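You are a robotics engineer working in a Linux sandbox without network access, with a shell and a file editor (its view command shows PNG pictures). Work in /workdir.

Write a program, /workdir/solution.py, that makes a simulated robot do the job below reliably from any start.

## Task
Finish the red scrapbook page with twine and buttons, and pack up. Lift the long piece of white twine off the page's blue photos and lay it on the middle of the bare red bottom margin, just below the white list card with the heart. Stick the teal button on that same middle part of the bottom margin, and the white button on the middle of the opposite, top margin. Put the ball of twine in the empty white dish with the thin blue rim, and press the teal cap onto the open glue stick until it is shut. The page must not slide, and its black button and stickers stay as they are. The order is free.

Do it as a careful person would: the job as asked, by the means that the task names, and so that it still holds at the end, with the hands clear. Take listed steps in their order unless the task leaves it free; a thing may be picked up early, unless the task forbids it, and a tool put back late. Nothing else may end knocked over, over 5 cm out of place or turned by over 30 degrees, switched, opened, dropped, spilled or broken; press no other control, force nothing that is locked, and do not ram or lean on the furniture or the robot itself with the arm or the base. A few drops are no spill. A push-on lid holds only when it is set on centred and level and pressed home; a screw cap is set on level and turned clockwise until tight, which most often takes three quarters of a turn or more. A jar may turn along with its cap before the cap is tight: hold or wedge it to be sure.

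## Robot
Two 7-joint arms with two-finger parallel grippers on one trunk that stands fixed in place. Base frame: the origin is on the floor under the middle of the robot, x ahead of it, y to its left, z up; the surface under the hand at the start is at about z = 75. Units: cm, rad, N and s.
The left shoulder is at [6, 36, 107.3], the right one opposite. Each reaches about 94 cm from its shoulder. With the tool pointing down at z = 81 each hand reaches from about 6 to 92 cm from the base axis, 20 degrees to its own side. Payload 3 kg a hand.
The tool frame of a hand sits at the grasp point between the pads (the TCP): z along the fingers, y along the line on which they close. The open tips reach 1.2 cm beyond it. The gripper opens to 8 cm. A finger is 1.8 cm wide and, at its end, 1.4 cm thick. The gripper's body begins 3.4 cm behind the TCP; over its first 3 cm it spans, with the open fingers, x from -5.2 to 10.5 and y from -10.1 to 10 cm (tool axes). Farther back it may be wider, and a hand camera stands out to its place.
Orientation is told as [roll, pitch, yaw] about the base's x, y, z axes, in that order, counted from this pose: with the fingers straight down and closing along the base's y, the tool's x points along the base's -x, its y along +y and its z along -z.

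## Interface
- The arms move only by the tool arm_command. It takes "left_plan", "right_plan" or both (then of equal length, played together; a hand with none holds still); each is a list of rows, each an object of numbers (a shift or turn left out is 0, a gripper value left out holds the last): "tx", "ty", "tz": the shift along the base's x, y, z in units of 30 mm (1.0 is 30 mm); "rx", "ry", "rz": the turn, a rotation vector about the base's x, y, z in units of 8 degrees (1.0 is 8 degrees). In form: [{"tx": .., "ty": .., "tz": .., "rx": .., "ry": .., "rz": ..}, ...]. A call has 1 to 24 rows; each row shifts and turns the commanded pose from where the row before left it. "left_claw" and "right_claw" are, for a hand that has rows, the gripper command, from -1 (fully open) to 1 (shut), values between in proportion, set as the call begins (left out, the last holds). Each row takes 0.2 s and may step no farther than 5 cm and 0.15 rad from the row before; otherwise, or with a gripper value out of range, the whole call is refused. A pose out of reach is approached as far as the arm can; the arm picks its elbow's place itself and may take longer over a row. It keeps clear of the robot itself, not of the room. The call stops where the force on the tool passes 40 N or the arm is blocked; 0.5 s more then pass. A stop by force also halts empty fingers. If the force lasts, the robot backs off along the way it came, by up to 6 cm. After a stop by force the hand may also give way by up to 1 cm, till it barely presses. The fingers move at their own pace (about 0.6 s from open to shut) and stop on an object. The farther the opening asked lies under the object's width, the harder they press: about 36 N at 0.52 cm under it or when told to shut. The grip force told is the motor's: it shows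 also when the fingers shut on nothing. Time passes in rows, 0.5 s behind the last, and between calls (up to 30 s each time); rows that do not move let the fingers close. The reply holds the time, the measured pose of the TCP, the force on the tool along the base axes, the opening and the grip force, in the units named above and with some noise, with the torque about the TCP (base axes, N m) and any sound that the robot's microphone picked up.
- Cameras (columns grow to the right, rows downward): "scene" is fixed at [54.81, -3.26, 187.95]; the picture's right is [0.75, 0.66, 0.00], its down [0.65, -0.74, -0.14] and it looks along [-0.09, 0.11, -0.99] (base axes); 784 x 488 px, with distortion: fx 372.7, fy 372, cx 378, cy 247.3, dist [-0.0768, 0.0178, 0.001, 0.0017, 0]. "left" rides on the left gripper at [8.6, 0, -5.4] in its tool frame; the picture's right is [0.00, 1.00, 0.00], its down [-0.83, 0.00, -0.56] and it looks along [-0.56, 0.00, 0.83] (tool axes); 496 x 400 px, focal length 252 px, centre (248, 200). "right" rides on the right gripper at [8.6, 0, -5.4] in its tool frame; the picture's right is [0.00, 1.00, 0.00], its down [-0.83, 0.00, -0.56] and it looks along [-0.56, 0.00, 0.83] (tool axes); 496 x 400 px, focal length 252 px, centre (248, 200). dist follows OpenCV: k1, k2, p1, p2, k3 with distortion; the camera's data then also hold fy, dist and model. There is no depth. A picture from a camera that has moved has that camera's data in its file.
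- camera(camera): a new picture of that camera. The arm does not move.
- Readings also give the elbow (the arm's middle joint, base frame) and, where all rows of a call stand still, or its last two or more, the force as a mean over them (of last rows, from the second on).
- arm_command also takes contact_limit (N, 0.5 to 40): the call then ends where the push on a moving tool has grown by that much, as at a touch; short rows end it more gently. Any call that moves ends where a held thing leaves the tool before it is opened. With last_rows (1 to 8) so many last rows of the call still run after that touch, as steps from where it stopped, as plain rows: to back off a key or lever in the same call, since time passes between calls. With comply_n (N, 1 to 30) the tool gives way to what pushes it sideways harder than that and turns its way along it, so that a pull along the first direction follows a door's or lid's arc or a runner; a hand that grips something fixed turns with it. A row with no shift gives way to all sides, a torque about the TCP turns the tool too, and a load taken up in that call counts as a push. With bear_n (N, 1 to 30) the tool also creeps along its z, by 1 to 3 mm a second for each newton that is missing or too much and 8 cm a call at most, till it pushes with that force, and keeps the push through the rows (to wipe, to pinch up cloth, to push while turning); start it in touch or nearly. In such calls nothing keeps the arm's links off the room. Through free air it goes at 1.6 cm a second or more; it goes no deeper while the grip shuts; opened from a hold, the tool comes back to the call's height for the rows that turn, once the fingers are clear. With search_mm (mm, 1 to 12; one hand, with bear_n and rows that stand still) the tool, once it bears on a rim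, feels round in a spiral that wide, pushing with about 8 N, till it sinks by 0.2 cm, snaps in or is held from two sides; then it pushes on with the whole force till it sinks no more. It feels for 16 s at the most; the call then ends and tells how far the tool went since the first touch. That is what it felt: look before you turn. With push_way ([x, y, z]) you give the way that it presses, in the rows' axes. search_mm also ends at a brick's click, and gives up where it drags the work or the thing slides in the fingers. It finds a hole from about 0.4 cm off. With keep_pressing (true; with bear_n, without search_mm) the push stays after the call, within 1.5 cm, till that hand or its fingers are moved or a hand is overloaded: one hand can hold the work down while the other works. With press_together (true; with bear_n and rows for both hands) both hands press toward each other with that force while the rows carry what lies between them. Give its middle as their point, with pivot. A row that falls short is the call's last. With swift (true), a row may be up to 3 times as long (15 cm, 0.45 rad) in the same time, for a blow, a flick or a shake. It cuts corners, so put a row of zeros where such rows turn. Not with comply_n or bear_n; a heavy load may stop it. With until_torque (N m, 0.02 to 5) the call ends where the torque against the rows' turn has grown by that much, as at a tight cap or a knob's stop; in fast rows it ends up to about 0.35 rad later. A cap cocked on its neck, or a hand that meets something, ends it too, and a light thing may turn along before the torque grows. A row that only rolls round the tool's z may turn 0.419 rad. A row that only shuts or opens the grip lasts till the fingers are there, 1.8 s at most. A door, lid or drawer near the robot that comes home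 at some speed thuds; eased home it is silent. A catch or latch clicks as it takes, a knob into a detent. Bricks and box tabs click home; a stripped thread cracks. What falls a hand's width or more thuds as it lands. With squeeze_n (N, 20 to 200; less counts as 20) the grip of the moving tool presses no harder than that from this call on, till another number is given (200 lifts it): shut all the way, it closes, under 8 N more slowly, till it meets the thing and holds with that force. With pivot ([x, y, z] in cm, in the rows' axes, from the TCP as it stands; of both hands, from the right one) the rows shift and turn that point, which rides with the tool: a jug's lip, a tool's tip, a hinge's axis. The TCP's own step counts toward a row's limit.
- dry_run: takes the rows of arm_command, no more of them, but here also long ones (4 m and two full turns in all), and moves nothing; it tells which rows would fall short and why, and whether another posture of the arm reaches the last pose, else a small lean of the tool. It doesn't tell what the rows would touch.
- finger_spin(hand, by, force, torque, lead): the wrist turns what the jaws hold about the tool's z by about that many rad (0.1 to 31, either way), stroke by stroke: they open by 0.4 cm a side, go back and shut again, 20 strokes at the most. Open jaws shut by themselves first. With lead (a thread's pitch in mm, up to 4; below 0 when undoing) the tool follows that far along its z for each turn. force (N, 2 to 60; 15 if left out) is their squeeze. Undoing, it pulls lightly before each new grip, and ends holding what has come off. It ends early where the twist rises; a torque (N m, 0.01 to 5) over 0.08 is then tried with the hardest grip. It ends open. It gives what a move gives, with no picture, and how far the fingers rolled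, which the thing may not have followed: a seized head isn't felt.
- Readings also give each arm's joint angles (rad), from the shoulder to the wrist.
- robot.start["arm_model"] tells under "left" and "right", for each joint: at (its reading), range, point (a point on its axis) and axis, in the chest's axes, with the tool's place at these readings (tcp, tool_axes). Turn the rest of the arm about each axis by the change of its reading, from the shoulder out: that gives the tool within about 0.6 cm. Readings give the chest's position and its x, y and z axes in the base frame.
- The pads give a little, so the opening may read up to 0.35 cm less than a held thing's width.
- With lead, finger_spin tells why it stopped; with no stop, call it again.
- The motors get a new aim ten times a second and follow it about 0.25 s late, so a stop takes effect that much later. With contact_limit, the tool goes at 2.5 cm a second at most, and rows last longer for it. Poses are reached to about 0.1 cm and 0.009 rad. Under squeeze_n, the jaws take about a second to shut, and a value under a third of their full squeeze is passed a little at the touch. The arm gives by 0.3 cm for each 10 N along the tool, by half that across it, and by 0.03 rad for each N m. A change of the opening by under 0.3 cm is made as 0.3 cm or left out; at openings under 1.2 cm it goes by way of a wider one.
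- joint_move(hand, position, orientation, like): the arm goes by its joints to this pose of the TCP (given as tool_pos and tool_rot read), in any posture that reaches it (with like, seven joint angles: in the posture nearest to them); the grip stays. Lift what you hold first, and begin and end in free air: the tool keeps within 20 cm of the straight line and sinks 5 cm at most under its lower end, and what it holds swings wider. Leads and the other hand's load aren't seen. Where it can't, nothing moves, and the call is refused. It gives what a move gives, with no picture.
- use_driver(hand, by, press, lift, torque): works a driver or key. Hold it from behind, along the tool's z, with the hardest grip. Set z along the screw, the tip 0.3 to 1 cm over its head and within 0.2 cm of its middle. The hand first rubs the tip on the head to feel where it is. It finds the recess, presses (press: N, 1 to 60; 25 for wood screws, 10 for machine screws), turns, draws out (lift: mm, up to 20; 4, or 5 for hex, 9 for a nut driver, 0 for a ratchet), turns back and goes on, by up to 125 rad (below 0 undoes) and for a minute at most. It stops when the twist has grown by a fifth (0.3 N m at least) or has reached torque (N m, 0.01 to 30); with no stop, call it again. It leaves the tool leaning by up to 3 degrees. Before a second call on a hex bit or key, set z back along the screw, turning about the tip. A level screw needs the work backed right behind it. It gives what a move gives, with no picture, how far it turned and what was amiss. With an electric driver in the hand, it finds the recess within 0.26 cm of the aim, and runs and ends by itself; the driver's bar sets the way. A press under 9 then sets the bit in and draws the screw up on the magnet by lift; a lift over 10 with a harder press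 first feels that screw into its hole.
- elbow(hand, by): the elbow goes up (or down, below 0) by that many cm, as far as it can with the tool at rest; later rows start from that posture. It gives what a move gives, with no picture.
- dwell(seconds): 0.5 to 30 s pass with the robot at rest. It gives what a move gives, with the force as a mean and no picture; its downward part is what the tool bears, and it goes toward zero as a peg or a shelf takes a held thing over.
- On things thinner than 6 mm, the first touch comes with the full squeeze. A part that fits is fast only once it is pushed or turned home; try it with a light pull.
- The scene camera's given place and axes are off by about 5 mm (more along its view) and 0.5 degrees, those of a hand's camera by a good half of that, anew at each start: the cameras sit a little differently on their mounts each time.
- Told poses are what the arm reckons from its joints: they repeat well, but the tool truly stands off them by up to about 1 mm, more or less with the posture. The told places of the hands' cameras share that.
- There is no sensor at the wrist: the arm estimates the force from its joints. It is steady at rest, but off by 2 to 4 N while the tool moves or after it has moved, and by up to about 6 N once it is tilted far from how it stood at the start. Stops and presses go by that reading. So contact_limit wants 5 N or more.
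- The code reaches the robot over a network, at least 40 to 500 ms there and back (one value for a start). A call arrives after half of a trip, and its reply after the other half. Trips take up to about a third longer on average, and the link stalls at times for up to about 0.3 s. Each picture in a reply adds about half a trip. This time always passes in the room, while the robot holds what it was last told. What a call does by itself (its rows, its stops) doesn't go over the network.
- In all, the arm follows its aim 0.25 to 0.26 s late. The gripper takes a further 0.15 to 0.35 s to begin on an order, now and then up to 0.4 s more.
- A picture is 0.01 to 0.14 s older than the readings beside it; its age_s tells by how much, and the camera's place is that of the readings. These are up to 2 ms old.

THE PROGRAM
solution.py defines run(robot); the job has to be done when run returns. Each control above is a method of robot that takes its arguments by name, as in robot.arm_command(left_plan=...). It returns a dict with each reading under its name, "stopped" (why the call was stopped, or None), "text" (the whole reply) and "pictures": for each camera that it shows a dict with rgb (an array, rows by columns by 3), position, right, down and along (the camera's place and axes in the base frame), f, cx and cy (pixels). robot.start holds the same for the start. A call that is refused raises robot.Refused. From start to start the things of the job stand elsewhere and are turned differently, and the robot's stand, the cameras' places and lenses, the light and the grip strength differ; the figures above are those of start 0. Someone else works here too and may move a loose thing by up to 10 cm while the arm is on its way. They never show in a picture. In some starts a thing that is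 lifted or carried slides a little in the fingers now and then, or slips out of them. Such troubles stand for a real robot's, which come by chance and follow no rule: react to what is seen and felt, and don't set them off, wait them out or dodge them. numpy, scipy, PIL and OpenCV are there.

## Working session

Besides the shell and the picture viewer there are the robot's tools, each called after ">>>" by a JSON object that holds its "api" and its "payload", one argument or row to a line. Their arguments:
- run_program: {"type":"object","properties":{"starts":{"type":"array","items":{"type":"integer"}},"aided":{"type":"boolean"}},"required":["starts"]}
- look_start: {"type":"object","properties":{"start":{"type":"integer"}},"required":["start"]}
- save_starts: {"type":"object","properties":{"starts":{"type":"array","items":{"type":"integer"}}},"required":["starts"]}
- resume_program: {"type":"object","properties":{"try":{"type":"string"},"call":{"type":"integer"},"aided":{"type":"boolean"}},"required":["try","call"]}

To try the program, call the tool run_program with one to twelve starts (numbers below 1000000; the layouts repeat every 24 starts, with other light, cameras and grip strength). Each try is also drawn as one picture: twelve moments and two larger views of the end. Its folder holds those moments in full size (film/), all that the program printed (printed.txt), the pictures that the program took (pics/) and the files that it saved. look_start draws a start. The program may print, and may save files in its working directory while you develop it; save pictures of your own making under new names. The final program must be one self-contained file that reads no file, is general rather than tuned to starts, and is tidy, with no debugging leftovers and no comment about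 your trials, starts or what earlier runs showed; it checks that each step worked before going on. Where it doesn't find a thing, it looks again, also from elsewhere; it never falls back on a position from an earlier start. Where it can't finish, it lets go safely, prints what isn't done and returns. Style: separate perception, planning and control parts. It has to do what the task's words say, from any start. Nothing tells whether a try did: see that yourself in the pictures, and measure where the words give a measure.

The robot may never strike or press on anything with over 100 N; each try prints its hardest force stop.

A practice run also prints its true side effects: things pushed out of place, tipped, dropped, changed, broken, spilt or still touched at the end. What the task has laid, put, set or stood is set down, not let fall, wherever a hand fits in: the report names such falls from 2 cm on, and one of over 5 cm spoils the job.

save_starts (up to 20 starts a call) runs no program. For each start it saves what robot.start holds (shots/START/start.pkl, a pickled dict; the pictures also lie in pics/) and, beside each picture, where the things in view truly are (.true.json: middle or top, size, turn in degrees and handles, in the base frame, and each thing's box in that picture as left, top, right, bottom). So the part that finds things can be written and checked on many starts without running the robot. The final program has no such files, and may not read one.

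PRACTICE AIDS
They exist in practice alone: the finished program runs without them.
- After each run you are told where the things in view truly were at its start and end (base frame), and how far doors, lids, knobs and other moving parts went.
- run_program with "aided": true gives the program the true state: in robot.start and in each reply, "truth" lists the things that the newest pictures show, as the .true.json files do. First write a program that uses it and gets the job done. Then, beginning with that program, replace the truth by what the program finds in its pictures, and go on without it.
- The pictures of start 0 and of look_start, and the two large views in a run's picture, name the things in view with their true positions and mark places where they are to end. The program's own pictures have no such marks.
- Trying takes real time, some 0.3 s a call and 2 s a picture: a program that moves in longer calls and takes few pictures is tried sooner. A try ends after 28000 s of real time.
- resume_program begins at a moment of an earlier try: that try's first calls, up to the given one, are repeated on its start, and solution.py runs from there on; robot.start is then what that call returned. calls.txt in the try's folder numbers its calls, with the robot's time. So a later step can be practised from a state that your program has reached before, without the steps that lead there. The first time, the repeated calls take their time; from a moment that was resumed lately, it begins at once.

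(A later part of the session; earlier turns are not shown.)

>>> {"api": "run_program", "payload": {
  "starts": [152,153,154,155,156,157,158,159,160,161,162,163]
}}

```text
start 152: the program ran to its end; ended at 371 s after 180 calls; force stops 0; side effects: none; picture: runs/035_start152/film.png
truly, at the start (base frame, cm): long piece of twine middle [72.8, -3.0, 75.5]; page bottom margin top [61.8, 5.5, 75.0], turned -95.0 degrees; self-adhesive button middle [50.1, -3.8, 75.3], turned -57.0 degrees; page top margin top [87.5, -0.4, 75.0], turned -95.0 degrees; self-adhesive button middle [44.5, 3.6, 75.3], turned 65.0 degrees; ball of twine middle [35.5, 17.2, 78.3], turned -138.0 degrees; bead dish middle [40.0, 48.7, 76.2], turned 134.0 degrees; glue stick middle [42.0, -18.3, 79.1], turned -30.0 degrees; film strip paper middle [64.3, 34.0, 75.0], its own corners [[61.6, 34.8, 75.0], [62.7, 31.6, 75.0], [67.0, 33.1, 75.0], [66.0, 36.4, 75.0]], 100% lying open; brown tape roll middle [73.7, 28.6, 75.3], turned -90.0 degrees; paper camera middle [64.3, 36.2, 75.2], its own corners [[62.5, 38.4, 75.2], [61.4, 35.8, 75.2], [66.1, 34.0, 75.2], [67.2, 36.5, 75.3]], 100% lying open; paper pennant middle [64.6, 36.7, 75.2], its own corners [[63.3, 36.7, 75.2], [63.3, 36.5, 75.2], [66.3, 35.5, 75.3], [65.4, 38.1, 75.2]], 100% lying open; paper film frame middle [68.2, 35.6, 75.3], its own corners [[66.7, 36.2, 75.2], [67.1, 34.4, 75.2], [69.6, 35.1, 75.3], [69.2, 36.9, 75.3]], 100% lying open; self-adhesive button middle [67.1, 7.5, 75.4], turned -70.0 degrees; glue stick cap middle [47.0, -24.0, 76.7], turned -90.0 degrees; short piece of twine middle [69.1, 8.7, 75.3]
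truly, at the end (base frame, cm): long piece of twine middle [61.0, 6.9, 75.1]; page bottom margin top [61.9, 5.5, 75.0], turned -95.0 degrees; self-adhesive button middle [87.0, -2.4, 75.3], turned 108.0 degrees; page top margin top [87.6, -0.4, 75.0], turned -95.0 degrees; self-adhesive button middle [62.4, 4.3, 75.3], turned 106.0 degrees; ball of twine middle [39.8, 48.9, 79.1], turned -84.0 degrees; bead dish middle [40.0, 48.7, 76.2], turned 134.0 degrees; glue stick middle [42.1, -18.3, 79.1], turned -30.0 degrees; glue stick cap middle [42.1, -18.3, 83.0], turned -65.0 degrees; paper word strip middle [61.0, 41.4, 75.1], its own corners [[60.8, 42.8, 75.1], [60.7, 40.0, 75.1], [61.2, 39.9, 75.1], [61.3, 42.8, 75.1]], 100% lying open; paper label middle [61.9, 40.8, 75.2], its own corners [[61.9, 42.2, 75.2], [61.4, 39.5, 75.2], [61.9, 39.3, 75.2], [62.4, 42.1, 75.2]], 100% lying open; card strip middle [63.0, -56.5, 75.0], turned -93.0 degrees; black paper offcut middle [61.6, 38.6, 75.0], its own corners [[57.5, 39.3, 75.0], [60.8, 35.1, 75.0], [65.4, 37.5, 75.0], [62.6, 42.7, 75.0]], 100% lying open; starry paper card middle [63.8, 42.6, 75.1], its own corners [[61.7, 46.1, 75.1], [61.2, 38.6, 75.1], [66.0, 39.1, 75.2], [66.2, 46.6, 75.2]], 100% lying open; white tape roll middle [64.4, 41.8, 75.7], turned -90.0 degrees; seat ticket middle [64.2, 41.1, 75.2], its own corners [[63.0, 43.3, 75.2], [63.5, 38.6, 75.2], [65.2, 38.9, 75.2], [65.1, 43.6, 75.2]], 100% lying open
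truly, parts that move: punch lever turns from -14 (shut) to 0 (open) degrees: -14 at the start, -14 to -14 on the way, -14 at the end; punch ram slides from -1 (shut) to 14 (open) mm: 12.2 at the start, 12.2 to 12.2 on the way, 12.2 at the end
All done.

start 153: the program ran to its end; ended at 416 s after 182 calls; force stops 0; side effects: none; picture: runs/035_start153/film.png
truly, at the start (base frame, cm): long piece of twine middle [67.8, -3.0, 75.5]; page bottom margin top [56.8, 5.5, 75.0], turned -95.0 degrees; self-adhesive button middle [41.9, -7.4, 75.3], turned 131.0 degrees; page top margin top [82.5, -0.4, 75.0], turned -95.0 degrees; self-adhesive button middle [27.0, 9.1, 75.3], turned 67.0 degrees; ball of twine middle [40.9, 37.0, 78.3], turned -107.0 degrees; bead dish middle [28.5, 29.3, 76.2], turned 81.0 degrees; glue stick middle [28.6, -22.3, 79.1], turned -41.0 degrees; self-adhesive button middle [67.0, -28.5, 75.3], turned -90.0 degrees; self-adhesive button middle [67.5, -33.5, 75.3], turned -65.0 degrees; film strip paper middle [59.3, 34.0, 75.0], its own corners [[56.6, 34.8, 75.0], [57.7, 31.6, 75.0], [62.0, 33.1, 75.0], [61.0, 36.4, 75.0]], 100% lying open; paper film frame middle [63.2, 35.6, 75.3], its own corners [[61.7, 36.2, 75.2], [62.1, 34.4, 75.2], [64.6, 35.1, 75.3], [64.2, 36.9, 75.3]], 100% lying open; paper camera middle [59.3, 36.2, 75.2], its own corners [[57.5, 38.4, 75.2], [56.4, 35.8, 75.2], [61.1, 34.0, 75.2], [62.2, 36.5, 75.3]], 100% lying open; paper pennant middle [59.6, 36.7, 75.2], its own corners [[58.3, 36.7, 75.2], [58.3, 36.5, 75.2], [61.3, 35.5, 75.3], [60.4, 38.1, 75.2]], 100% lying open; paper clock face middle [59.5, 36.6, 75.1], its own corners [[58.1, 38.0, 75.1], [58.1, 35.1, 75.1],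 [61.0, 35.2, 75.2], [61.0, 38.1, 75.2]], 100% lying open; brown tape roll middle [68.7, 28.6, 75.3], turned -90.0 degrees
truly, at the end (base frame, cm): long piece of twine middle [56.4, 6.2, 75.1]; page bottom margin top [56.8, 5.5, 75.0], turned -95.0 degrees; self-adhesive button middle [82.3, -0.3, 75.3], turned -58.0 degrees; page top margin top [82.5, -0.3, 75.0], turned -95.0 degrees; self-adhesive button middle [57.1, 3.1, 75.3], turned -2.0 degrees; ball of twine middle [33.3, 22.5, 79.1], turned -135.0 degrees; bead dish middle [33.3, 22.6, 76.2], turned 77.0 degrees; glue stick middle [28.6, -22.3, 79.1], turned -40.0 degrees; glue stick cap middle [28.6, -22.3, 83.0], turned -77.0 degrees; paper word strip middle [56.0, 41.4, 75.1], its own corners [[55.8, 42.8, 75.1], [55.7, 40.0, 75.1], [56.2, 39.9, 75.1], [56.3, 42.8, 75.1]], 100% lying open; paper label middle [56.9, 40.8, 75.2], its own corners [[56.9, 42.2, 75.2], [56.4, 39.5, 75.2], [56.9, 39.3, 75.2], [57.4, 42.1, 75.2]], 100% lying open; card strip middle [58.0, -56.5, 75.0], turned -93.0 degrees; black paper offcut middle [56.6, 38.6, 75.0], its own corners [[52.5, 39.3, 75.0], [55.8, 35.1, 75.0], [60.4, 37.5, 75.0], [57.6, 42.7, 75.0]], 100% lying open; starry paper card middle [58.8, 42.6, 75.1], its own corners [[56.7, 46.1, 75.1], [56.2, 38.6, 75.1], [61.0, 39.1, 75.2], [61.2, 46.6, 75.2]], 100% lying open; white tape roll middle [59.4, 41.8, 75.7], turned -90.0 degrees; paper ticket middle [59.5, 41.9, 75.2], its own corners [[57.6, 42.7, 75.2], [59.5, 39.7, 75.2], [61.4, 41.0, 75.3], [59.4, 44.0, 75.2]], 100% lying open
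truly, parts that move: press crank turns from 0 (shut) to 360 (open) degrees: 0 at the start, 0 to 0 on the way, 0 at the end
All done.

start 154: the program ran to its end; ended at 379 s after 183 calls; force stops 0; side effects: none; picture: runs/035_start154/film.png
truly, at the start (base frame, cm): long piece of twine middle [67.8, -3.1, 75.5]; page bottom margin top [56.8, 5.4, 75.0], turned -95.0 degrees; self-adhesive button middle [42.4, 5.8, 75.3], turned 21.0 degrees; page top margin top [82.5, -0.4, 75.0], turned -95.0 degrees; self-adhesive button middle [33.0, 7.6, 75.3], turned 45.0 degrees; ball of twine middle [27.2, 26.1, 78.3], turned 179.0 degrees; bead dish middle [43.5, 44.2, 76.2], turned -163.0 degrees; glue stick middle [38.4, -19.8, 79.1], turned 75.0 degrees; glue stick cap middle [42.0, -24.0, 76.7], turned -90.0 degrees; self-adhesive button middle [67.0, -28.5, 75.3], turned -90.0 degrees; self-adhesive button middle [67.5, -33.5, 75.3], turned -65.0 degrees; film strip paper middle [59.3, 33.9, 75.0], its own corners [[56.6, 34.8, 75.0], [57.7, 31.6, 75.0], [62.0, 33.1, 75.0], [61.0, 36.3, 75.0]], 100% lying open; paper camera middle [59.3, 36.2, 75.2], its own corners [[57.5, 38.4, 75.2], [56.4, 35.8, 75.2], [61.1, 33.9, 75.2], [62.2, 36.5, 75.3]], 100% lying open; ticket booth sticker middle [68.3, -8.1, 75.6], turned -90.0 degrees; paper pennant middle [59.6, 36.7, 75.2], its own corners [[58.3, 36.7, 75.2], [58.3, 36.5, 75.2], [61.4, 35.5, 75.3], [60.4, 38.1, 75.2]], 100% lying open; black paper offcut middle [56.6, 38.6, 75.0], its own corners [[52.5, 39.2, 75.0], [55.8, 35.1, 75.0], [60.4, 37.5, 75.0], [57.6, 42.7, 75.0]], 100% lying open
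truly, at the end (base frame, cm): long piece of twine middle [57.1, 6.3, 75.1]; page bottom margin top [56.9, 5.5, 75.0], turned -95.0 degrees; self-adhesive button middle [82.6, -0.4, 75.3], turned -178.0 degrees; page top margin top [82.6, -0.3, 75.0], turned -95.0 degrees; self-adhesive button middle [57.4, 2.5, 75.3], turned -21.0 degrees; ball of twine middle [39.5, 49.2, 79.1], turned -135.0 degrees; bead dish middle [39.5, 49.2, 76.2], turned -160.0 degrees; glue stick middle [38.5, -19.8, 79.1], turned 75.0 degrees; paper word strip middle [56.0, 41.4, 75.1], its own corners [[55.8, 42.8, 75.1], [55.7, 40.0, 75.1], [56.2, 39.9, 75.1], [56.3, 42.8, 75.1]], 100% lying open; glue stick cap middle [38.5, -19.8, 83.0], turned -37.0 degrees; paper label middle [56.9, 40.8, 75.2], its own corners [[56.9, 42.2, 75.2], [56.4, 39.5, 75.2], [56.9, 39.3, 75.2], [57.4, 42.1, 75.2]], 100% lying open; card strip middle [58.0, -56.5, 75.0], turned -93.0 degrees; black paper offcut middle [56.6, 38.6, 75.0], its own corners [[52.5, 39.2, 75.0], [55.8, 35.1, 75.0], [60.4, 37.5, 75.0], [57.6, 42.7, 75.0]], 100% lying open; starry paper card middle [58.8, 42.6, 75.1], its own corners [[56.7, 46.1, 75.1], [56.3, 38.6, 75.1], [61.0, 39.1, 75.2], [61.2, 46.6, 75.2]], 100% lying open; white tape roll middle [59.5, 41.8, 75.7], turned -90.0 degrees; paper ticket middle [59.5, 41.9, 75.2], its own corners [[57.6, 42.7, 75.2], [59.6, 39.7, 75.2], [61.4, 41.0, 75.3], [59.4, 44.0, 75.2]], 100% lying open
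truly, parts that move: punch lever turns from -14 (shut) to 0 (open) degrees: -14 at the start, -14 to -14 on the way, -14 at the end
All done.

start 155: the program ran to its end; ended at 386 s after 173 calls; force stops 0; side effects: none; picture: runs/035_start155/film.png
truly, at the start (base frame, cm): long piece of twine middle [67.8, -13.0, 75.5]; page bottom margin top [56.8, -4.5, 75.0], turned -95.0 degrees; self-adhesive button middle [38.7, -18.2, 75.3], turned 179.0 degrees; page top margin top [82.5, -10.4, 75.0], turned -95.0 degrees; self-adhesive button middle [33.8, 1.2, 75.3], turned 126.0 degrees; ball of twine middle [42.6, 6.4, 78.3], turned 63.0 degrees; bead dish middle [32.6, 34.8, 76.2], turned -15.0 degrees; glue stick middle [34.4, -28.7, 79.1], turned -63.0 degrees; glue stick cap middle [42.0, -34.0, 76.7], turned -90.0 degrees; self-adhesive button middle [67.0, -38.5, 75.3], turned -90.0 degrees; ticket booth sticker middle [68.3, -18.1, 75.6], turned -90.0 degrees; self-adhesive button middle [67.5, -43.5, 75.3], turned -65.0 degrees; self-adhesive button middle [62.1, -2.5, 75.4], turned -70.0 degrees; short piece of twine middle [64.1, -1.3, 75.3]; film strip paper middle [59.3, 24.0, 75.0], its own corners [[56.6, 24.8, 75.0], [57.7, 21.6, 75.0], [62.0, 23.1, 75.0], [61.0, 26.4, 75.0]], 100% lying open; scrapbook page middle [69.6, -7.0, 75.2], turned -95.0 degrees
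truly, at the end (base frame, cm): long piece of twine middle [56.9, -3.4, 75.1]; page bottom margin top [56.9, -4.2, 75.0], turned -96.0 degrees; self-adhesive button middle [82.4, -10.5, 75.3], turned -26.0 degrees; page top margin top [82.5, -10.3, 75.0], turned -96.0 degrees; self-adhesive button middle [57.2, -6.2, 75.3], turned 72.0 degrees; ball of twine middle [32.6, 34.8, 79.1], turned 100.0 degrees; bead dish middle [32.6, 34.8, 76.2], turned -15.0 degrees; glue stick middle [34.5, -28.7, 79.1], turned -63.0 degrees; glue stick cap middle [34.5, -28.7, 83.0], turned -79.0 degrees; blank photo paper middle [58.0, 61.5, 75.0], turned -84.0 degrees; card strip middle [58.0, -66.5, 75.0], turned -93.0 degrees; starry paper card middle [58.8, 32.6, 75.1], its own corners [[56.7, 36.1, 75.1], [56.2, 28.6, 75.1], [61.0, 29.1, 75.2], [61.2, 36.6, 75.2]], 100% lying open; desk cleaner bottle trigger middle [65.9, 79.0, 93.0], turned to -0.0 degrees (shut 0.0, open 20.0); white tape roll middle [59.4, 31.8, 75.7], turned -90.0 degrees; paper ticket middle [59.5, 31.9, 75.2], its own corners [[57.6, 32.7, 75.2], [59.5, 29.7, 75.2], [61.4, 31.0, 75.3], [59.4, 34.0, 75.2]], 100% lying open; seat ticket middle [59.2, 31.1, 75.2], its own corners [[58.0, 33.3, 75.2], [58.5, 28.6, 75.2], [60.2, 28.9, 75.2], [60.1, 33.6, 75.2]], 100% lying open
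truly, parts that move: desk cleaner bottle trigger turns from 0 (shut) to 20 (open) degrees: -0 at the start, -0 to -0 on the way, -0 at the end
All done.

start 156: the program ran to its end; ended at 420 s after 187 calls; force stops 0; side effects: none; picture: runs/035_start156/film.png
truly, at the start (base frame, cm): long piece of twine middle [67.8, 2.0, 75.5]; page bottom margin top [56.8, 10.5, 75.0], turned -95.0 degrees; self-adhesive button middle [45.9, 8.5, 75.3], turned -11.0 degrees; page top margin top [82.5, 4.6, 75.0], turned -95.0 degrees; self-adhesive button middle [28.4, 13.2, 75.3], turned -144.0 degrees; ball of twine middle [36.6, 11.9, 78.3], turned -155.0 degrees; bead dish middle [37.6, 47.1, 76.2], turned -9.0 degrees; glue stick middle [35.7, -14.9, 79.1], turned -102.0 degrees; self-adhesive button middle [67.0, -23.5, 75.3], turned -90.0 degrees; ticket booth sticker middle [68.3, -3.1, 75.6], turned -90.0 degrees; self-adhesive button middle [67.5, -28.5, 75.3], turned -65.0 degrees; brown tape roll middle [68.7, 33.6, 75.3], turned -90.0 degrees; card middle [76.0, -28.0, 75.0], turned -86.0 degrees; film strip paper middle [59.3, 39.0, 75.0], its own corners [[56.6, 39.8, 75.0], [57.7, 36.6, 75.0], [62.0, 38.1, 75.0], [61.0, 41.4, 75.0]], 100% lying open; short piece of twine middle [64.1, 13.7, 75.3]; paper film frame middle [63.2, 40.6, 75.3], its own corners [[61.7, 41.2, 75.2], [62.1, 39.4, 75.2], [64.6, 40.1, 75.3], [64.2, 41.9, 75.3]], 100% lying open
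truly, at the end (base frame, cm): long piece of twine middle [56.6, 12.3, 75.1]; page bottom margin top [56.8, 10.5, 75.0], turned -95.0 degrees; self-adhesive button middle [82.6, 4.8, 75.3], turned 136.0 degrees; page top margin top [82.5, 4.7, 75.0], turned -95.0 degrees; self-adhesive button middle [57.8, 9.8, 75.3], turned 148.0 degrees; ball of twine middle [28.3, 46.7, 79.1], turned -92.0 degrees; bead dish middle [28.2, 46.6, 76.2], turned -8.0 degrees; glue stick middle [35.7, -14.9, 79.1], turned -102.0 degrees; black paper offcut middle [56.6, 43.6, 75.0], its own corners [[52.5, 44.3, 75.0], [55.8, 40.1, 75.0], [60.4, 42.5, 75.0], [57.6, 47.7, 75.0]], 100% lying open; card strip middle [58.0, -51.5, 75.0], turned -93.0 degrees; white tape roll middle [59.4, 46.8, 75.7], turned -90.0 degrees; starry paper card middle [58.8, 47.6, 75.1], its own corners [[56.7, 51.1, 75.1], [56.2, 43.6, 75.1], [61.0, 44.1, 75.2], [61.2, 51.6, 75.2]], 100% lying open; seat ticket middle [59.2, 46.1, 75.2], its own corners [[58.0, 48.3, 75.2], [58.5, 43.6, 75.2], [60.2, 43.9, 75.2], [60.1, 48.6, 75.2]], 100% lying open; paper ticket middle [59.5, 46.9, 75.2], its own corners [[57.6, 47.7, 75.2], [59.5, 44.7, 75.2], [61.4, 46.0, 75.3], [59.4, 49.0, 75.2]], 100% lying open; paper camera middle [59.3, 41.2, 75.2], its own corners [[57.5, 43.4, 75.2], [56.4, 40.8, 75.2], [61.1, 39.0, 75.2], [62.2, 41.5, 75.3]], 100% lying open; sheet of clear wrapping film middle [61.7, 45.6, 75.1], its own corners [[56.8, 53.3, 75.0], [54.8, 39.4, 75.0], [66.6, 37.5, 75.2], [68.4, 52.0, 75.3]], 100% lying open
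All done.

start 157: the program ran to its end; ended at 465 s after 236 calls; force stops 0; side effects: none; picture: runs/035_start157/film.png
truly, at the start (base frame, cm): long piece of twine middle [72.8, -8.0, 75.5]; page bottom margin top [61.8, 0.5, 75.0], turned -95.0 degrees; self-adhesive button middle [46.4, -18.7, 75.3], turned 102.0 degrees; page top margin top [87.5, -5.4, 75.0], turned -95.0 degrees; self-adhesive button middle [44.5, 7.9, 75.3], turned 36.0 degrees; ball of twine middle [38.3, -5.4, 78.3], turned -149.0 degrees; bead dish middle [39.6, 41.3, 76.2], turned 151.0 degrees; glue stick middle [35.5, -24.1, 79.1], turned -147.0 degrees; glue stick cap middle [47.0, -29.0, 76.7], turned -90.0 degrees; self-adhesive button middle [72.0, -33.5, 75.3], turned -90.0 degrees; film strip paper middle [64.3, 29.0, 75.0], its own corners [[61.6, 29.8, 75.0], [62.7, 26.6, 75.0], [67.0, 28.1, 75.0], [66.0, 31.4, 75.0]], 100% lying open; paper camera middle [64.3, 31.2, 75.2], its own corners [[62.5, 33.4, 75.2], [61.4, 30.8, 75.2], [66.1, 29.0, 75.2], [67.2, 31.5, 75.3]], 100% lying open; black paper offcut middle [61.6, 33.6, 75.0], its own corners [[57.5, 34.3, 75.0], [60.8, 30.1, 75.0], [65.4, 32.5, 75.0], [62.6, 37.7, 75.0]], 100% lying open; self-adhesive button middle [72.5, -38.5, 75.3], turned -65.0 degrees; paper label middle [61.9, 35.8, 75.2], its own corners [[61.9, 37.2, 75.2], [61.4, 34.5, 75.2], [61.9, 34.3, 75.2], [62.4, 37.1, 75.2]], 100% lying open; paper film frame middle [68.2, 30.6, 75.3], its own corners [[66.7, 31.2, 75.2], [67.1, 29.4, 75.2], [69.6, 30.1, 75.3], [69.2, 31.9, 75.3]], 100% lying open
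truly, at the end (base frame, cm): long piece of twine middle [61.4, 1.9, 75.1]; page bottom margin top [61.9, 0.4, 75.0], turned -95.0 degrees; self-adhesive button middle [87.6, -5.4, 75.3], turned -80.0 degrees; page top margin top [87.6, -5.4, 75.0], turned -95.0 degrees; self-adhesive button middle [62.7, -0.4, 75.3], turned 41.0 degrees; ball of twine middle [39.7, 41.7, 79.1], turned -96.0 degrees; bead dish middle [39.6, 41.3, 76.2], turned 151.0 degrees; glue stick middle [35.6, -24.1, 79.1], turned -147.0 degrees; glue stick cap middle [35.6, -24.1, 83.0], turned -78.0 degrees; card strip middle [63.0, -61.5, 75.0], turned -93.0 degrees; paper label middle [61.9, 35.8, 75.2], its own corners [[61.9, 37.2, 75.2], [61.4, 34.5, 75.2], [61.9, 34.3, 75.2], [62.4, 37.1, 75.2]], 100% lying open; starry paper card middle [63.8, 37.6, 75.1], its own corners [[61.7, 41.1, 75.1], [61.2, 33.6, 75.1], [66.0, 34.1, 75.2], [66.2, 41.6, 75.2]], 100% lying open; black paper offcut middle [61.6, 33.6, 75.0], its own corners [[57.5, 34.3, 75.0], [60.8, 30.1, 75.0], [65.4, 32.5, 75.0], [62.6, 37.7, 75.0]], 100% lying open; white tape roll middle [64.4, 36.8, 75.7], turned -90.0 degrees; paper ticket middle [64.5, 36.9, 75.2], its own corners [[62.6, 37.7, 75.2], [64.5, 34.7, 75.2], [66.4, 36.0, 75.3], [64.4, 39.0, 75.2]], 100% lying open; seat ticket middle [64.2, 36.1, 75.2], its own corners [[63.0, 38.3, 75.2], [63.5, 33.6, 75.2], [65.2, 33.9, 75.2], [65.1, 38.6, 75.2]], 100% lying open
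truly, parts that move: punch lever turns from -14 (shut) to 0 (open) degrees: -14 at the start, -14 to -14 on the way, -14 at the end; punch ram slides from -1 (shut) to 14 (open) mm: 12.2 at the start, 12.2 to 12.2 on the way, 12.2 at the end
To put the ball in the dish: the left hand was stopped in row 18 (left hand): the held thing left the tool; the commanded pose is now the measured one.
To stick on the teal button: the right hand was stopped in row 9 (right hand): the held thing left the tool; the commanded pose is now the measured one.
All done.

start 158: the program ran to its end; ended at 537 s after 232 calls; force stops 0; side effects: none; picture: runs/035_start158/film.png
truly, at the start (base frame, cm): long piece of twine middle [67.8, -3.0, 75.5]; page bottom margin top [56.8, 5.5, 75.0], turned -95.0 degrees; self-adhesive button middle [26.9, -17.4, 75.3], turned -139.0 degrees; page top margin top [82.5, -0.4, 75.0], turned -95.0 degrees; self-adhesive button middle [25.2, 2.6, 75.3], turned -3.0 degrees; ball of twine middle [37.3, 19.1, 78.3], turned -10.0 degrees; bead dish middle [43.9, 51.7, 76.2], turned 127.0 degrees; glue stick middle [38.3, -18.4, 79.1], turned 92.0 degrees; brown tape roll middle [68.7, 28.6, 75.3], turned -90.0 degrees; paper film frame middle [63.2, 35.6, 75.3], its own corners [[61.7, 36.2, 75.2], [62.1, 34.4, 75.2], [64.6, 35.1, 75.3], [64.2, 36.9, 75.3]], 100% lying open; film strip paper middle [59.3, 34.0, 75.0], its own corners [[56.6, 34.8, 75.0], [57.7, 31.6, 75.0], [62.0, 33.1, 75.0], [61.0, 36.4, 75.0]], 100% lying open; paper camera middle [59.3, 36.2, 75.2], its own corners [[57.5, 38.4, 75.2], [56.4, 35.8, 75.2], [61.1, 34.0, 75.2], [62.2, 36.5, 75.3]], 100% lying open; paper pennant middle [59.6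, 36.7, 75.2], its own corners [[58.3, 36.7, 75.2], [58.3, 36.5, 75.2], [61.3, 35.5, 75.3], [60.4, 38.1, 75.2]], 100% lying open; round paper tag middle [62.7, 37.9, 75.3], its own corners [[60.7, 39.8, 75.2], [60.7, 35.8, 75.3], [64.7, 36.0, 75.4], [64.7, 40.1, 75.3]], 100% lying open; paper clock face middle [59.5, 36.6, 75.1], its own corners [[58.1, 38.0, 75.1], [58.1, 35.1, 75.1], [61.0, 35.2, 75.2], [61.0, 38.1, 75.2]], 100% lying open; spare zip pull middle [68.9, 38.5, 75.5], turned -116.0 degrees
truly, at the end (base frame, cm): long piece of twine middle [56.8, 6.1, 75.1]; page bottom margin top [56.9, 5.4, 75.0], turned -95.0 degrees; self-adhesive button middle [82.6, -0.4, 75.3], turned -58.0 degrees; page top margin top [82.6, -0.4, 75.0], turned -95.0 degrees; self-adhesive button middle [56.9, 2.1, 75.3], turned -17.0 degrees; ball of twine middle [44.0, 51.7, 79.1], turned 40.0 degrees; bead dish middle [43.9, 51.7, 76.2], turned 127.0 degrees; glue stick middle [38.4, -18.3, 79.1], turned 92.0 degrees; paper word strip middle [56.0, 41.4, 75.1], its own corners [[55.8, 42.8, 75.1], [55.7, 40.0, 75.1], [56.2, 39.9, 75.1], [56.3, 42.8, 75.1]], 100% lying open; paper label middle [56.9, 40.8, 75.2], its own corners [[56.9, 42.2, 75.2], [56.4, 39.5, 75.2], [56.9, 39.3, 75.2], [57.4, 42.1, 75.2]], 100% lying open; card strip middle [58.0, -56.5, 75.0], turned -93.0 degrees; black paper offcut middle [56.6, 38.6, 75.0], its own corners [[52.5, 39.3, 75.0], [55.8, 35.1, 75.0], [60.4, 37.5, 75.0], [57.6, 42.7, 75.0]], 100% lying open; small paper flag middle [57.4, 39.3, 75.2], its own corners [[57.0, 39.1, 75.2], [57.0, 38.9, 75.2], [57.8, 38.6, 75.2], [57.7, 40.7, 75.2]], 100% lying open; starry paper card middle [58.8, 42.6, 75.1], its own corners [[56.7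, 46.1, 75.1], [56.2, 38.6, 75.1], [61.0, 39.1, 75.2], [61.2, 46.6, 75.2]], 100% lying open; white tape roll middle [59.4, 41.8, 75.7], turned -90.0 degrees; paper ticket middle [59.5, 41.9, 75.2], its own corners [[57.6, 42.7, 75.2], [59.5, 39.7, 75.2], [61.4, 41.0, 75.3], [59.4, 44.0, 75.2]], 100% lying open
To stick on the teal button: the right hand was stopped in row 6 (right hand): the held thing left the tool; the commanded pose is now the measured one.
To stick on the teal button: the right hand was stopped in row 12 (right hand): the held thing left the tool; the commanded pose is now the measured one.
All done.

start 159: the program ran to its end; ended at 410 s after 174 calls; force stops 0; side effects: none; picture: runs/035_start159/film.png
truly, at the start (base frame, cm): long piece of twine middle [67.8, -3.1, 75.5]; page bottom margin top [56.8, 5.4, 75.0], turned -95.0 degrees; self-adhesive button middle [43.5, -2.6, 75.3], turned 71.0 degrees; page top margin top [82.5, -0.4, 75.0], turned -95.0 degrees; self-adhesive button middle [37.4, 10.0, 75.3], turned -67.0 degrees; ball of twine middle [28.4, 7.0, 78.3], turned 124.0 degrees; bead dish middle [38.3, 43.9, 76.2], turned 21.0 degrees; glue stick middle [34.3, -16.7, 79.1], turned 174.0 degrees; film strip paper middle [59.3, 33.9, 75.0], its own corners [[56.6, 34.8, 75.0], [57.7, 31.6, 75.0], [62.0, 33.1, 75.0], [61.0, 36.3, 75.0]], 100% lying open; self-adhesive button middle [62.1, 7.5, 75.4], turned -70.0 degrees; paper camera middle [59.3, 36.2, 75.2], its own corners [[57.5, 38.4, 75.2], [56.4, 35.8, 75.2], [61.1, 33.9, 75.2], [62.2, 36.5, 75.3]], 100% lying open; short piece of twine middle [64.1, 8.7, 75.3]; paper pennant middle [59.6, 36.7, 75.2], its own corners [[58.3, 36.7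, 75.2], [58.3, 36.5, 75.2], [61.4, 35.5, 75.3], [60.4, 38.1, 75.2]], 100% lying open; black paper offcut middle [56.6, 38.6, 75.0], its own corners [[52.5, 39.2, 75.0], [55.8, 35.1, 75.0], [60.4, 37.5, 75.0], [57.6, 42.7, 75.0]], 100% lying open; paper film frame middle [63.2, 35.6, 75.3], its own corners [[61.7, 36.1, 75.2], [62.1, 34.4, 75.2], [64.6, 35.1, 75.3], [64.2, 36.9, 75.3]], 100% lying open; brown tape roll middle [68.7, 28.6, 75.3], turned -90.0 degrees
truly, at the end (base frame, cm): long piece of twine middle [56.4, 7.0, 75.1]; page bottom margin top [56.9, 5.5, 75.0], turned -95.0 degrees; self-adhesive button middle [82.5, -0.4, 75.3], turned -126.0 degrees; page top margin top [82.6, -0.4, 75.0], turned -95.0 degrees; self-adhesive button middle [57.8, 4.6, 75.3], turned -130.0 degrees; ball of twine middle [38.4, 44.1, 79.1], turned -170.0 degrees; bead dish middle [38.3, 43.9, 76.2], turned 21.0 degrees; glue stick middle [34.4, -16.6, 79.1], turned 174.0 degrees; paper word strip middle [56.0, 41.4, 75.1], its own corners [[55.8, 42.8, 75.1], [55.7, 40.0, 75.1], [56.2, 39.9, 75.1], [56.3, 42.8, 75.1]], 100% lying open; paper label middle [56.9, 40.8, 75.2], its own corners [[56.9, 42.2, 75.2], [56.4, 39.5, 75.2], [56.9, 39.3, 75.2], [57.4, 42.1, 75.2]], 100% lying open; card strip middle [58.0, -56.5, 75.0], turned -93.0 degrees; black paper offcut middle [56.6, 38.6, 75.0], its own corners [[52.5, 39.2, 75.0], [55.8, 35.1, 75.0], [60.4, 37.5, 75.0], [57.6, 42.7, 75.0]], 100% lying open; starry paper card middle [58.8, 42.6, 75.1], its own corners [[56.7, 46.1, 75.1], [56.3, 38.6, 75.1], [61.0, 39.1, 75.2], [61.2, 46.6, 75.2]], 100% lying open; small paper flag middle [57.4, 39.3, 75.2], its own corners [[57.0, 39.0, 75.2], [57.0, 38.9, 75.2], [57.8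, 38.6, 75.2], [57.7, 40.7, 75.2]], 100% lying open; white tape roll middle [59.5, 41.8, 75.7], turned -90.0 degrees; paper ticket middle [59.5, 41.9, 75.2], its own corners [[57.6, 42.7, 75.2], [59.6, 39.7, 75.2], [61.4, 41.0, 75.3], [59.4, 44.0, 75.2]], 100% lying open
truly, parts that move: press crank turns from 0 (shut) to 360 (open) degrees: 0 at the start, 0 to 0 on the way, 0 at the end
All done.

start 160: the program ran to its end; ended at 498 s after 245 calls; force stops 0; side effects: none; picture: runs/035_start160/film.png
truly, at the start (base frame, cm): long piece of twine middle [67.8, 1.9, 75.5]; page bottom margin top [56.8, 10.4, 75.0], turned -95.0 degrees; self-adhesive button middle [44.8, 1.4, 75.3], turned -49.0 degrees; page top margin top [82.5, 4.6, 75.0], turned -95.0 degrees; self-adhesive button middle [34.3, 12.1, 75.3], turned 120.0 degrees; ball of twine middle [38.1, 31.6, 78.3], turned 63.0 degrees; bead dish middle [29.5, 48.0, 76.2], turned 144.0 degrees; glue stick middle [32.7, -18.3, 79.1], turned 30.0 degrees; self-adhesive button middle [67.0, -23.5, 75.3], turned -90.0 degrees; self-adhesive button middle [67.5, -28.5, 75.3], turned -65.0 degrees; card middle [76.0, -28.0, 75.0], turned -86.0 degrees; ticket booth sticker middle [68.3, -3.1, 75.6], turned -90.0 degrees; film strip paper middle [59.3, 38.9, 75.0], its own corners [[56.6, 39.8, 75.0], [57.7, 36.6, 75.0], [62.0, 38.1, 75.0], [61.0, 41.3, 75.0]], 100% lying open; paper camera middle [59.3, 41.2, 75.2], its own corners [[57.5, 43.4, 75.2], [56.4, 40.8, 75.2], [61.1, 38.9, 75.2], [62.2, 41.5, 75.3]], 100% lying open; paper clock face middle [59.5, 41.6, 75.1], its own corners [[58.1, 42.9, 75.1], [58.1, 40.1, 75.1], [61.0, 40.2, 75.2], [61.0, 43.1, 75.2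]], 100% lying open; paper pennant middle [59.6, 41.7, 75.2], its own corners [[58.3, 41.7, 75.2], [58.3, 41.5, 75.2], [61.4, 40.5, 75.3], [60.4, 43.1, 75.2]], 100% lying open
truly, at the end (base frame, cm): long piece of twine middle [56.6, 11.7, 75.1]; page bottom margin top [56.8, 10.4, 75.0], turned -95.0 degrees; self-adhesive button middle [82.5, 4.4, 75.3], turned 125.0 degrees; page top margin top [82.5, 4.7, 75.0], turned -95.0 degrees; self-adhesive button middle [58.0, 9.5, 75.3], turned 57.0 degrees; ball of twine middle [29.4, 47.9, 79.1], turned 100.0 degrees; bead dish middle [29.5, 48.0, 76.2], turned 144.0 degrees; glue stick middle [32.8, -18.3, 79.1], turned 30.0 degrees; black paper offcut middle [56.6, 43.6, 75.0], its own corners [[52.5, 44.2, 75.0], [55.8, 40.1, 75.0], [60.4, 42.5, 75.0], [57.6, 47.7, 75.0]], 100% lying open; card strip middle [58.0, -51.5, 75.0], turned -93.0 degrees; white tape roll middle [59.5, 46.8, 75.7], turned -90.0 degrees; starry paper card middle [58.8, 47.6, 75.1], its own corners [[56.7, 51.1, 75.1], [56.3, 43.6, 75.1], [61.0, 44.1, 75.2], [61.2, 51.6, 75.2]], 100% lying open; seat ticket middle [59.2, 46.1, 75.2], its own corners [[58.0, 48.3, 75.2], [58.6, 43.6, 75.2], [60.2, 43.9, 75.2], [60.1, 48.6, 75.2]], 100% lying open; paper ticket middle [59.5, 46.9, 75.2], its own corners [[57.6, 47.7, 75.2], [59.6, 44.7, 75.2], [61.4, 46.0, 75.3], [59.4, 49.0, 75.2]], 100% lying open; paper camera middle [59.3, 41.2, 75.2], its own corners [[57.5, 43.4, 75.2], [56.4, 40.8, 75.2], [61.1, 38.9, 75.2], [62.2, 41.5, 75.3]], 100% lying open; glue stick cap middle [32.8, -18.3, 83.0], turned -112.0 degrees
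truly, parts that move: punch lever turns from -14 (shut) to 0 (open) degrees: -14 at the start, -14 to -14 on the way, -14 at the end; press crank turns from 0 (shut) to 360 (open) degrees: 0 at the start, 0 to 0 on the way, 0 at the end
To stick on the white button: the left hand was stopped in row 4 (left hand): the held thing left the tool; the commanded pose is now the measured one.
All done.

start 161: the program ran to its end; ended at 419 s after 182 calls; force stops 0; side effects: none; picture: runs/035_start161/film.png
truly, at the start (base frame, cm): long piece of twine middle [67.8, 1.9, 75.5]; page bottom margin top [56.8, 10.4, 75.0], turned -95.0 degrees; self-adhesive button middle [43.8, -8.4, 75.3], turned 58.0 degrees; page top margin top [82.5, 4.6, 75.0], turned -95.0 degrees; self-adhesive button middle [33.0, 11.7, 75.3], turned -47.0 degrees; ball of twine middle [40.7, 16.1, 78.3], turned -116.0 degrees; bead dish middle [34.6, 57.1, 76.2], turned 115.0 degrees; glue stick middle [35.1, -17.1, 79.1], turned 57.0 degrees; self-adhesive button middle [67.0, -23.5, 75.3], turned -90.0 degrees; self-adhesive button middle [67.5, -28.5, 75.3], turned -65.0 degrees; ticket booth sticker middle [68.3, -3.1, 75.6], turned -90.0 degrees; card middle [76.0, -28.0, 75.0], turned -86.0 degrees; brown tape roll middle [68.7, 33.6, 75.3], turned -90.0 degrees; film strip paper middle [59.3, 38.9, 75.0], its own corners [[56.6, 39.8, 75.0], [57.7, 36.6, 75.0], [62.0, 38.1, 75.0], [61.0, 41.3, 75.0]], 100% lying open; paper film frame middle [63.2, 40.6, 75.3], its own corners [[61.7, 41.1, 75.2], [62.1, 39.4, 75.2], [64.6, 40.1, 75.3], [64.2, 41.9, 75.3]], 100% lying open; paper camera middle [59.3, 41.2, 75.2], its own corners [[57.5, 43.4, 75.2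], [56.4, 40.8, 75.2], [61.1, 38.9, 75.2], [62.2, 41.5, 75.3]], 100% lying open
truly, at the end (base frame, cm): long piece of twine middle [56.6, 11.6, 75.1]; page bottom margin top [56.9, 10.8, 75.0], turned -96.0 degrees; self-adhesive button middle [82.5, 4.5, 75.3], turned -170.0 degrees; page top margin top [82.6, 4.8, 75.0], turned -96.0 degrees; self-adhesive button middle [57.0, 8.6, 75.3], turned -112.0 degrees; ball of twine middle [34.6, 57.2, 79.1], turned -50.0 degrees; bead dish middle [34.6, 57.1, 76.2], turned 115.0 degrees; glue stick middle [35.2, -17.0, 79.1], turned 57.0 degrees; paper label middle [56.9, 45.8, 75.2], its own corners [[56.9, 47.2, 75.2], [56.4, 44.5, 75.2], [56.9, 44.3, 75.2], [57.4, 47.1, 75.2]], 100% lying open; black paper offcut middle [56.6, 43.6, 75.0], its own corners [[52.5, 44.2, 75.0], [55.8, 40.1, 75.0], [60.4, 42.5, 75.0], [57.6, 47.7, 75.0]], 100% lying open; card strip middle [58.0, -51.5, 75.0], turned -93.0 degrees; white tape roll middle [59.5, 46.8, 75.7], turned -90.0 degrees; starry paper card middle [58.8, 47.6, 75.1], its own corners [[56.7, 51.1, 75.1], [56.3, 43.6, 75.1], [61.0, 44.1, 75.2], [61.2, 51.6, 75.2]], 100% lying open; seat ticket middle [59.2, 46.1, 75.2], its own corners [[58.0, 48.3, 75.2], [58.6, 43.6, 75.2], [60.2, 43.9, 75.2], [60.1, 48.6, 75.2]], 100% lying open; paper ticket middle [59.5, 46.9, 75.2], its own corners [[57.6, 47.7, 75.2], [59.6, 44.7, 75.2], [61.4, 46.0, 75.3], [59.4, 49.0, 75.2]], 100% lying open; paper camera middle [59.3, 41.2, 75.2], its own corners [[57.5, 43.4, 75.2], [56.4, 40.8, 75.2], [61.1, 38.9, 75.2], [62.2, 41.5, 75.3]], 100% lying open
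truly, parts that move: punch lever turns from -14 (shut) to 0 (open) degrees: -14 at the start, -14 to -14 on the way, -14 at the end; punch ram slides from -1 (shut) to 14 (open) mm: 12.2 at the start, 12.2 to 12.2 on the way, 12.2 at the end; desk cleaner bottle trigger turns from 0 (shut) to 20 (open) degrees: -0 at the start, -0 to -0 on the way, -0 at the end
All done.

start 162: the program ran to its end; ended at 402 s after 174 calls; force stops 0; side effects: none; picture: runs/035_start162/film.png
truly, at the start (base frame, cm): long piece of twine middle [67.8, -3.1, 75.5]; page bottom margin top [56.8, 5.4, 75.0], turned -95.0 degrees; self-adhesive button middle [47.4, -0.6, 75.3], turned -63.0 degrees; page top margin top [82.5, -0.4, 75.0], turned -95.0 degrees; self-adhesive button middle [45.0, 12.4, 75.3], turned -132.0 degrees; ball of twine middle [27.8, 4.4, 78.3], turned -73.0 degrees; bead dish middle [42.7, 49.3, 76.2], turned -97.0 degrees; glue stick middle [25.9, -19.6, 79.1], turned 60.0 degrees; glue stick cap middle [42.0, -24.0, 76.7], turned -90.0 degrees; self-adhesive button middle [67.0, -28.5, 75.3], turned -90.0 degrees; self-adhesive button middle [67.5, -33.5, 75.3], turned -65.0 degrees; ticket booth sticker middle [68.3, -8.1, 75.6], turned -90.0 degrees; film strip paper middle [59.3, 33.9, 75.0], its own corners [[56.6, 34.8, 75.0], [57.7, 31.6, 75.0], [62.0, 33.1, 75.0], [61.0, 36.3, 75.0]], 100% lying open; paper camera middle [59.3, 36.2, 75.2], its own corners [[57.5, 38.4, 75.2], [56.4, 35.8, 75.2], [61.1, 33.9, 75.2], [62.2, 36.5, 75.3]], 100% lying open; black paper offcut middle [56.6, 38.6, 75.0], its own corners [[52.5, 39.2, 75.0], [55.8, 35.1, 75.0], [60.4, 37.5, 75.0], [57.6, 42.7, 75.0]], 100% lying open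; paper film frame middle [63.2, 35.6, 75.3], its own corners [[61.7, 36.1, 75.2], [62.1, 34.4, 75.2], [64.6, 35.1, 75.3], [64.2, 36.9, 75.3]], 100% lying open
truly, at the end (base frame, cm): long piece of twine middle [56.1, 7.1, 75.1]; page bottom margin top [56.9, 5.5, 75.0], turned -95.0 degrees; self-adhesive button middle [82.5, -0.5, 75.3], turned 106.0 degrees; page top margin top [82.6, -0.3, 75.0], turned -95.0 degrees; self-adhesive button middle [57.3, 4.5, 75.3], turned 169.0 degrees; ball of twine middle [42.9, 49.5, 79.1], turned 4.0 degrees; bead dish middle [42.7, 49.3, 76.2], turned -97.0 degrees; glue stick middle [25.9, -19.6, 79.1], turned 60.0 degrees; paper word strip middle [56.0, 41.4, 75.1], its own corners [[55.8, 42.8, 75.1], [55.7, 40.0, 75.1], [56.2, 39.9, 75.1], [56.3, 42.8, 75.1]], 100% lying open; paper label middle [56.9, 40.8, 75.2], its own corners [[56.9, 42.2, 75.2], [56.4, 39.5, 75.2], [56.9, 39.3, 75.2], [57.4, 42.1, 75.2]], 100% lying open; card strip middle [58.0, -56.5, 75.0], turned -93.0 degrees; black paper offcut middle [56.6, 38.6, 75.0], its own corners [[52.5, 39.2, 75.0], [55.8, 35.1, 75.0], [60.4, 37.5, 75.0], [57.6, 42.7, 75.0]], 100% lying open; starry paper card middle [58.8, 42.6, 75.1], its own corners [[56.7, 46.1, 75.1], [56.3, 38.6, 75.1], [61.0, 39.1, 75.2], [61.2, 46.6, 75.2]], 100% lying open; small paper flag middle [57.4, 39.3, 75.2], its own corners [[57.0, 39.0, 75.2], [57.0, 38.9, 75.2], [57.8, 38.6, 75.2], [57.7, 40.7, 75.2]], 100% lying open; white tape roll middle [59.5, 41.8, 75.7], turned -90.0 degrees; paper ticket middle [59.5, 41.9, 75.2], its own corners [[57.6, 42.7, 75.2], [59.6, 39.7, 75.2], [61.4, 41.0, 75.3], [59.4, 44.0, 75.2]], 100% lying open
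truly, parts that move: punch lever turns from -14 (shut) to 0 (open) degrees: -14 at the start, -14 to -14 on the way, -14 at the end
All done.

start 163: the program ran to its end; ended at 458 s after 182 calls; force stops 0; side effects: none; picture: runs/035_start163/film.png
truly, at the start (base frame, cm): long piece of twine middle [67.8, 1.9, 75.5]; page bottom margin top [56.8, 10.4, 75.0], turned -95.0 degrees; self-adhesive button middle [47.2, -12.0, 75.3], turned -96.0 degrees; page top margin top [82.5, 4.6, 75.0], turned -95.0 degrees; self-adhesive button middle [25.1, 2.0, 75.3], turned 104.0 degrees; ball of twine middle [40.1, 20.6, 78.3], turned 162.0 degrees; bead dish middle [35.0, 57.7, 76.2], turned -43.0 degrees; glue stick middle [33.1, -12.7, 79.1], turned 38.0 degrees; film strip paper middle [59.3, 38.9, 75.0], its own corners [[56.6, 39.8, 75.0], [57.7, 36.6, 75.0], [62.0, 38.1, 75.0], [61.0, 41.3, 75.0]], 100% lying open; paper camera middle [59.3, 41.2, 75.2], its own corners [[57.5, 43.4, 75.2], [56.4, 40.8, 75.2], [61.1, 38.9, 75.2], [62.2, 41.5, 75.3]], 100% lying open; paper clock face middle [59.5, 41.6, 75.1], its own corners [[58.1, 42.9, 75.1], [58.1, 40.1, 75.1], [61.0, 40.2, 75.2], [61.0, 43.1, 75.2]], 100% lying open; paper pennant middle [59.6, 41.7, 75.2], its own corners [[58.3, 41.7, 75.2], [58.3, 41.5, 75.2], [61.4, 40.5, 75.3], [60.4, 43.1, 75.2]], 100% lying open; brown tape roll middle [68.7, 33.6, 75.3], turned -90.0 degrees; paper film frame middle [63.2, 40.6, 75.3], its own corners [[61.7, 41.1, 75.2], [62.1, 39.4, 75.2], [64.6, 40.1, 75.3], [64.2, 41.9, 75.3]], 100% lying open; black paper offcut middle [56.6, 43.6, 75.0], its own corners [[52.5, 44.2, 75.0], [55.8, 40.1, 75.0], [60.4, 42.5, 75.0], [57.6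, 47.7, 75.0]], 100% lying open; small paper flag middle [57.4, 44.3, 75.2], its own corners [[57.0, 44.0, 75.2], [57.0, 43.9, 75.2], [57.8, 43.6, 75.2], [57.7, 45.7, 75.2]], 100% lying open
truly, at the end (base frame, cm): long piece of twine middle [56.2, 11.4, 75.1]; page bottom margin top [56.8, 10.4, 75.0], turned -95.0 degrees; self-adhesive button middle [82.4, 4.5, 75.3], turned 81.0 degrees; page top margin top [82.5, 4.6, 75.0], turned -95.0 degrees; self-adhesive button middle [57.5, 9.5, 75.3], turned 152.0 degrees; ball of twine middle [35.1, 57.8, 79.1], turned -138.0 degrees; bead dish middle [35.0, 57.7, 76.2], turned -43.0 degrees; glue stick middle [33.1, -12.7, 79.1], turned 38.0 degrees; paper label middle [56.9, 45.8, 75.2], its own corners [[56.9, 47.2, 75.2], [56.4, 44.5, 75.2], [56.9, 44.3, 75.2], [57.4, 47.1, 75.2]], 100% lying open; black paper offcut middle [56.6, 43.6, 75.0], its own corners [[52.5, 44.2, 75.0], [55.8, 40.1, 75.0], [60.4, 42.5, 75.0], [57.6, 47.7, 75.0]], 100% lying open; card strip middle [58.0, -51.5, 75.0], turned -93.0 degrees; white tape roll middle [59.5, 46.8, 75.7], turned -90.0 degrees; starry paper card middle [58.8, 47.6, 75.1], its own corners [[56.7, 51.1, 75.1], [56.3, 43.6, 75.1], [61.0, 44.1, 75.2], [61.2, 51.6, 75.2]], 100% lying open; seat ticket middle [59.2, 46.1, 75.2], its own corners [[58.0, 48.3, 75.2], [58.6, 43.6, 75.2], [60.2, 43.9, 75.2], [60.1, 48.6, 75.2]], 100% lying open; paper ticket middle [59.5, 46.9, 75.2], its own corners [[57.6, 47.7, 75.2], [59.6, 44.7, 75.2], [61.4, 46.0, 75.3], [59.4, 49.0, 75.2]], 100% lying open; paper camera middle [59.3, 41.2, 75.2], its own corners [[57.5, 43.4, 75.2], [56.4, 40.8, 75.2], [61.1, 38.9, 75.2], [62.2, 41.5, 75.3]], 100% lying open
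truly, parts that move: desk cleaner bottle trigger turns from 0 (shut) to 20 (open) degrees: -0 at the start, -0 to -0 on the way, -0 at the end
All done.
```

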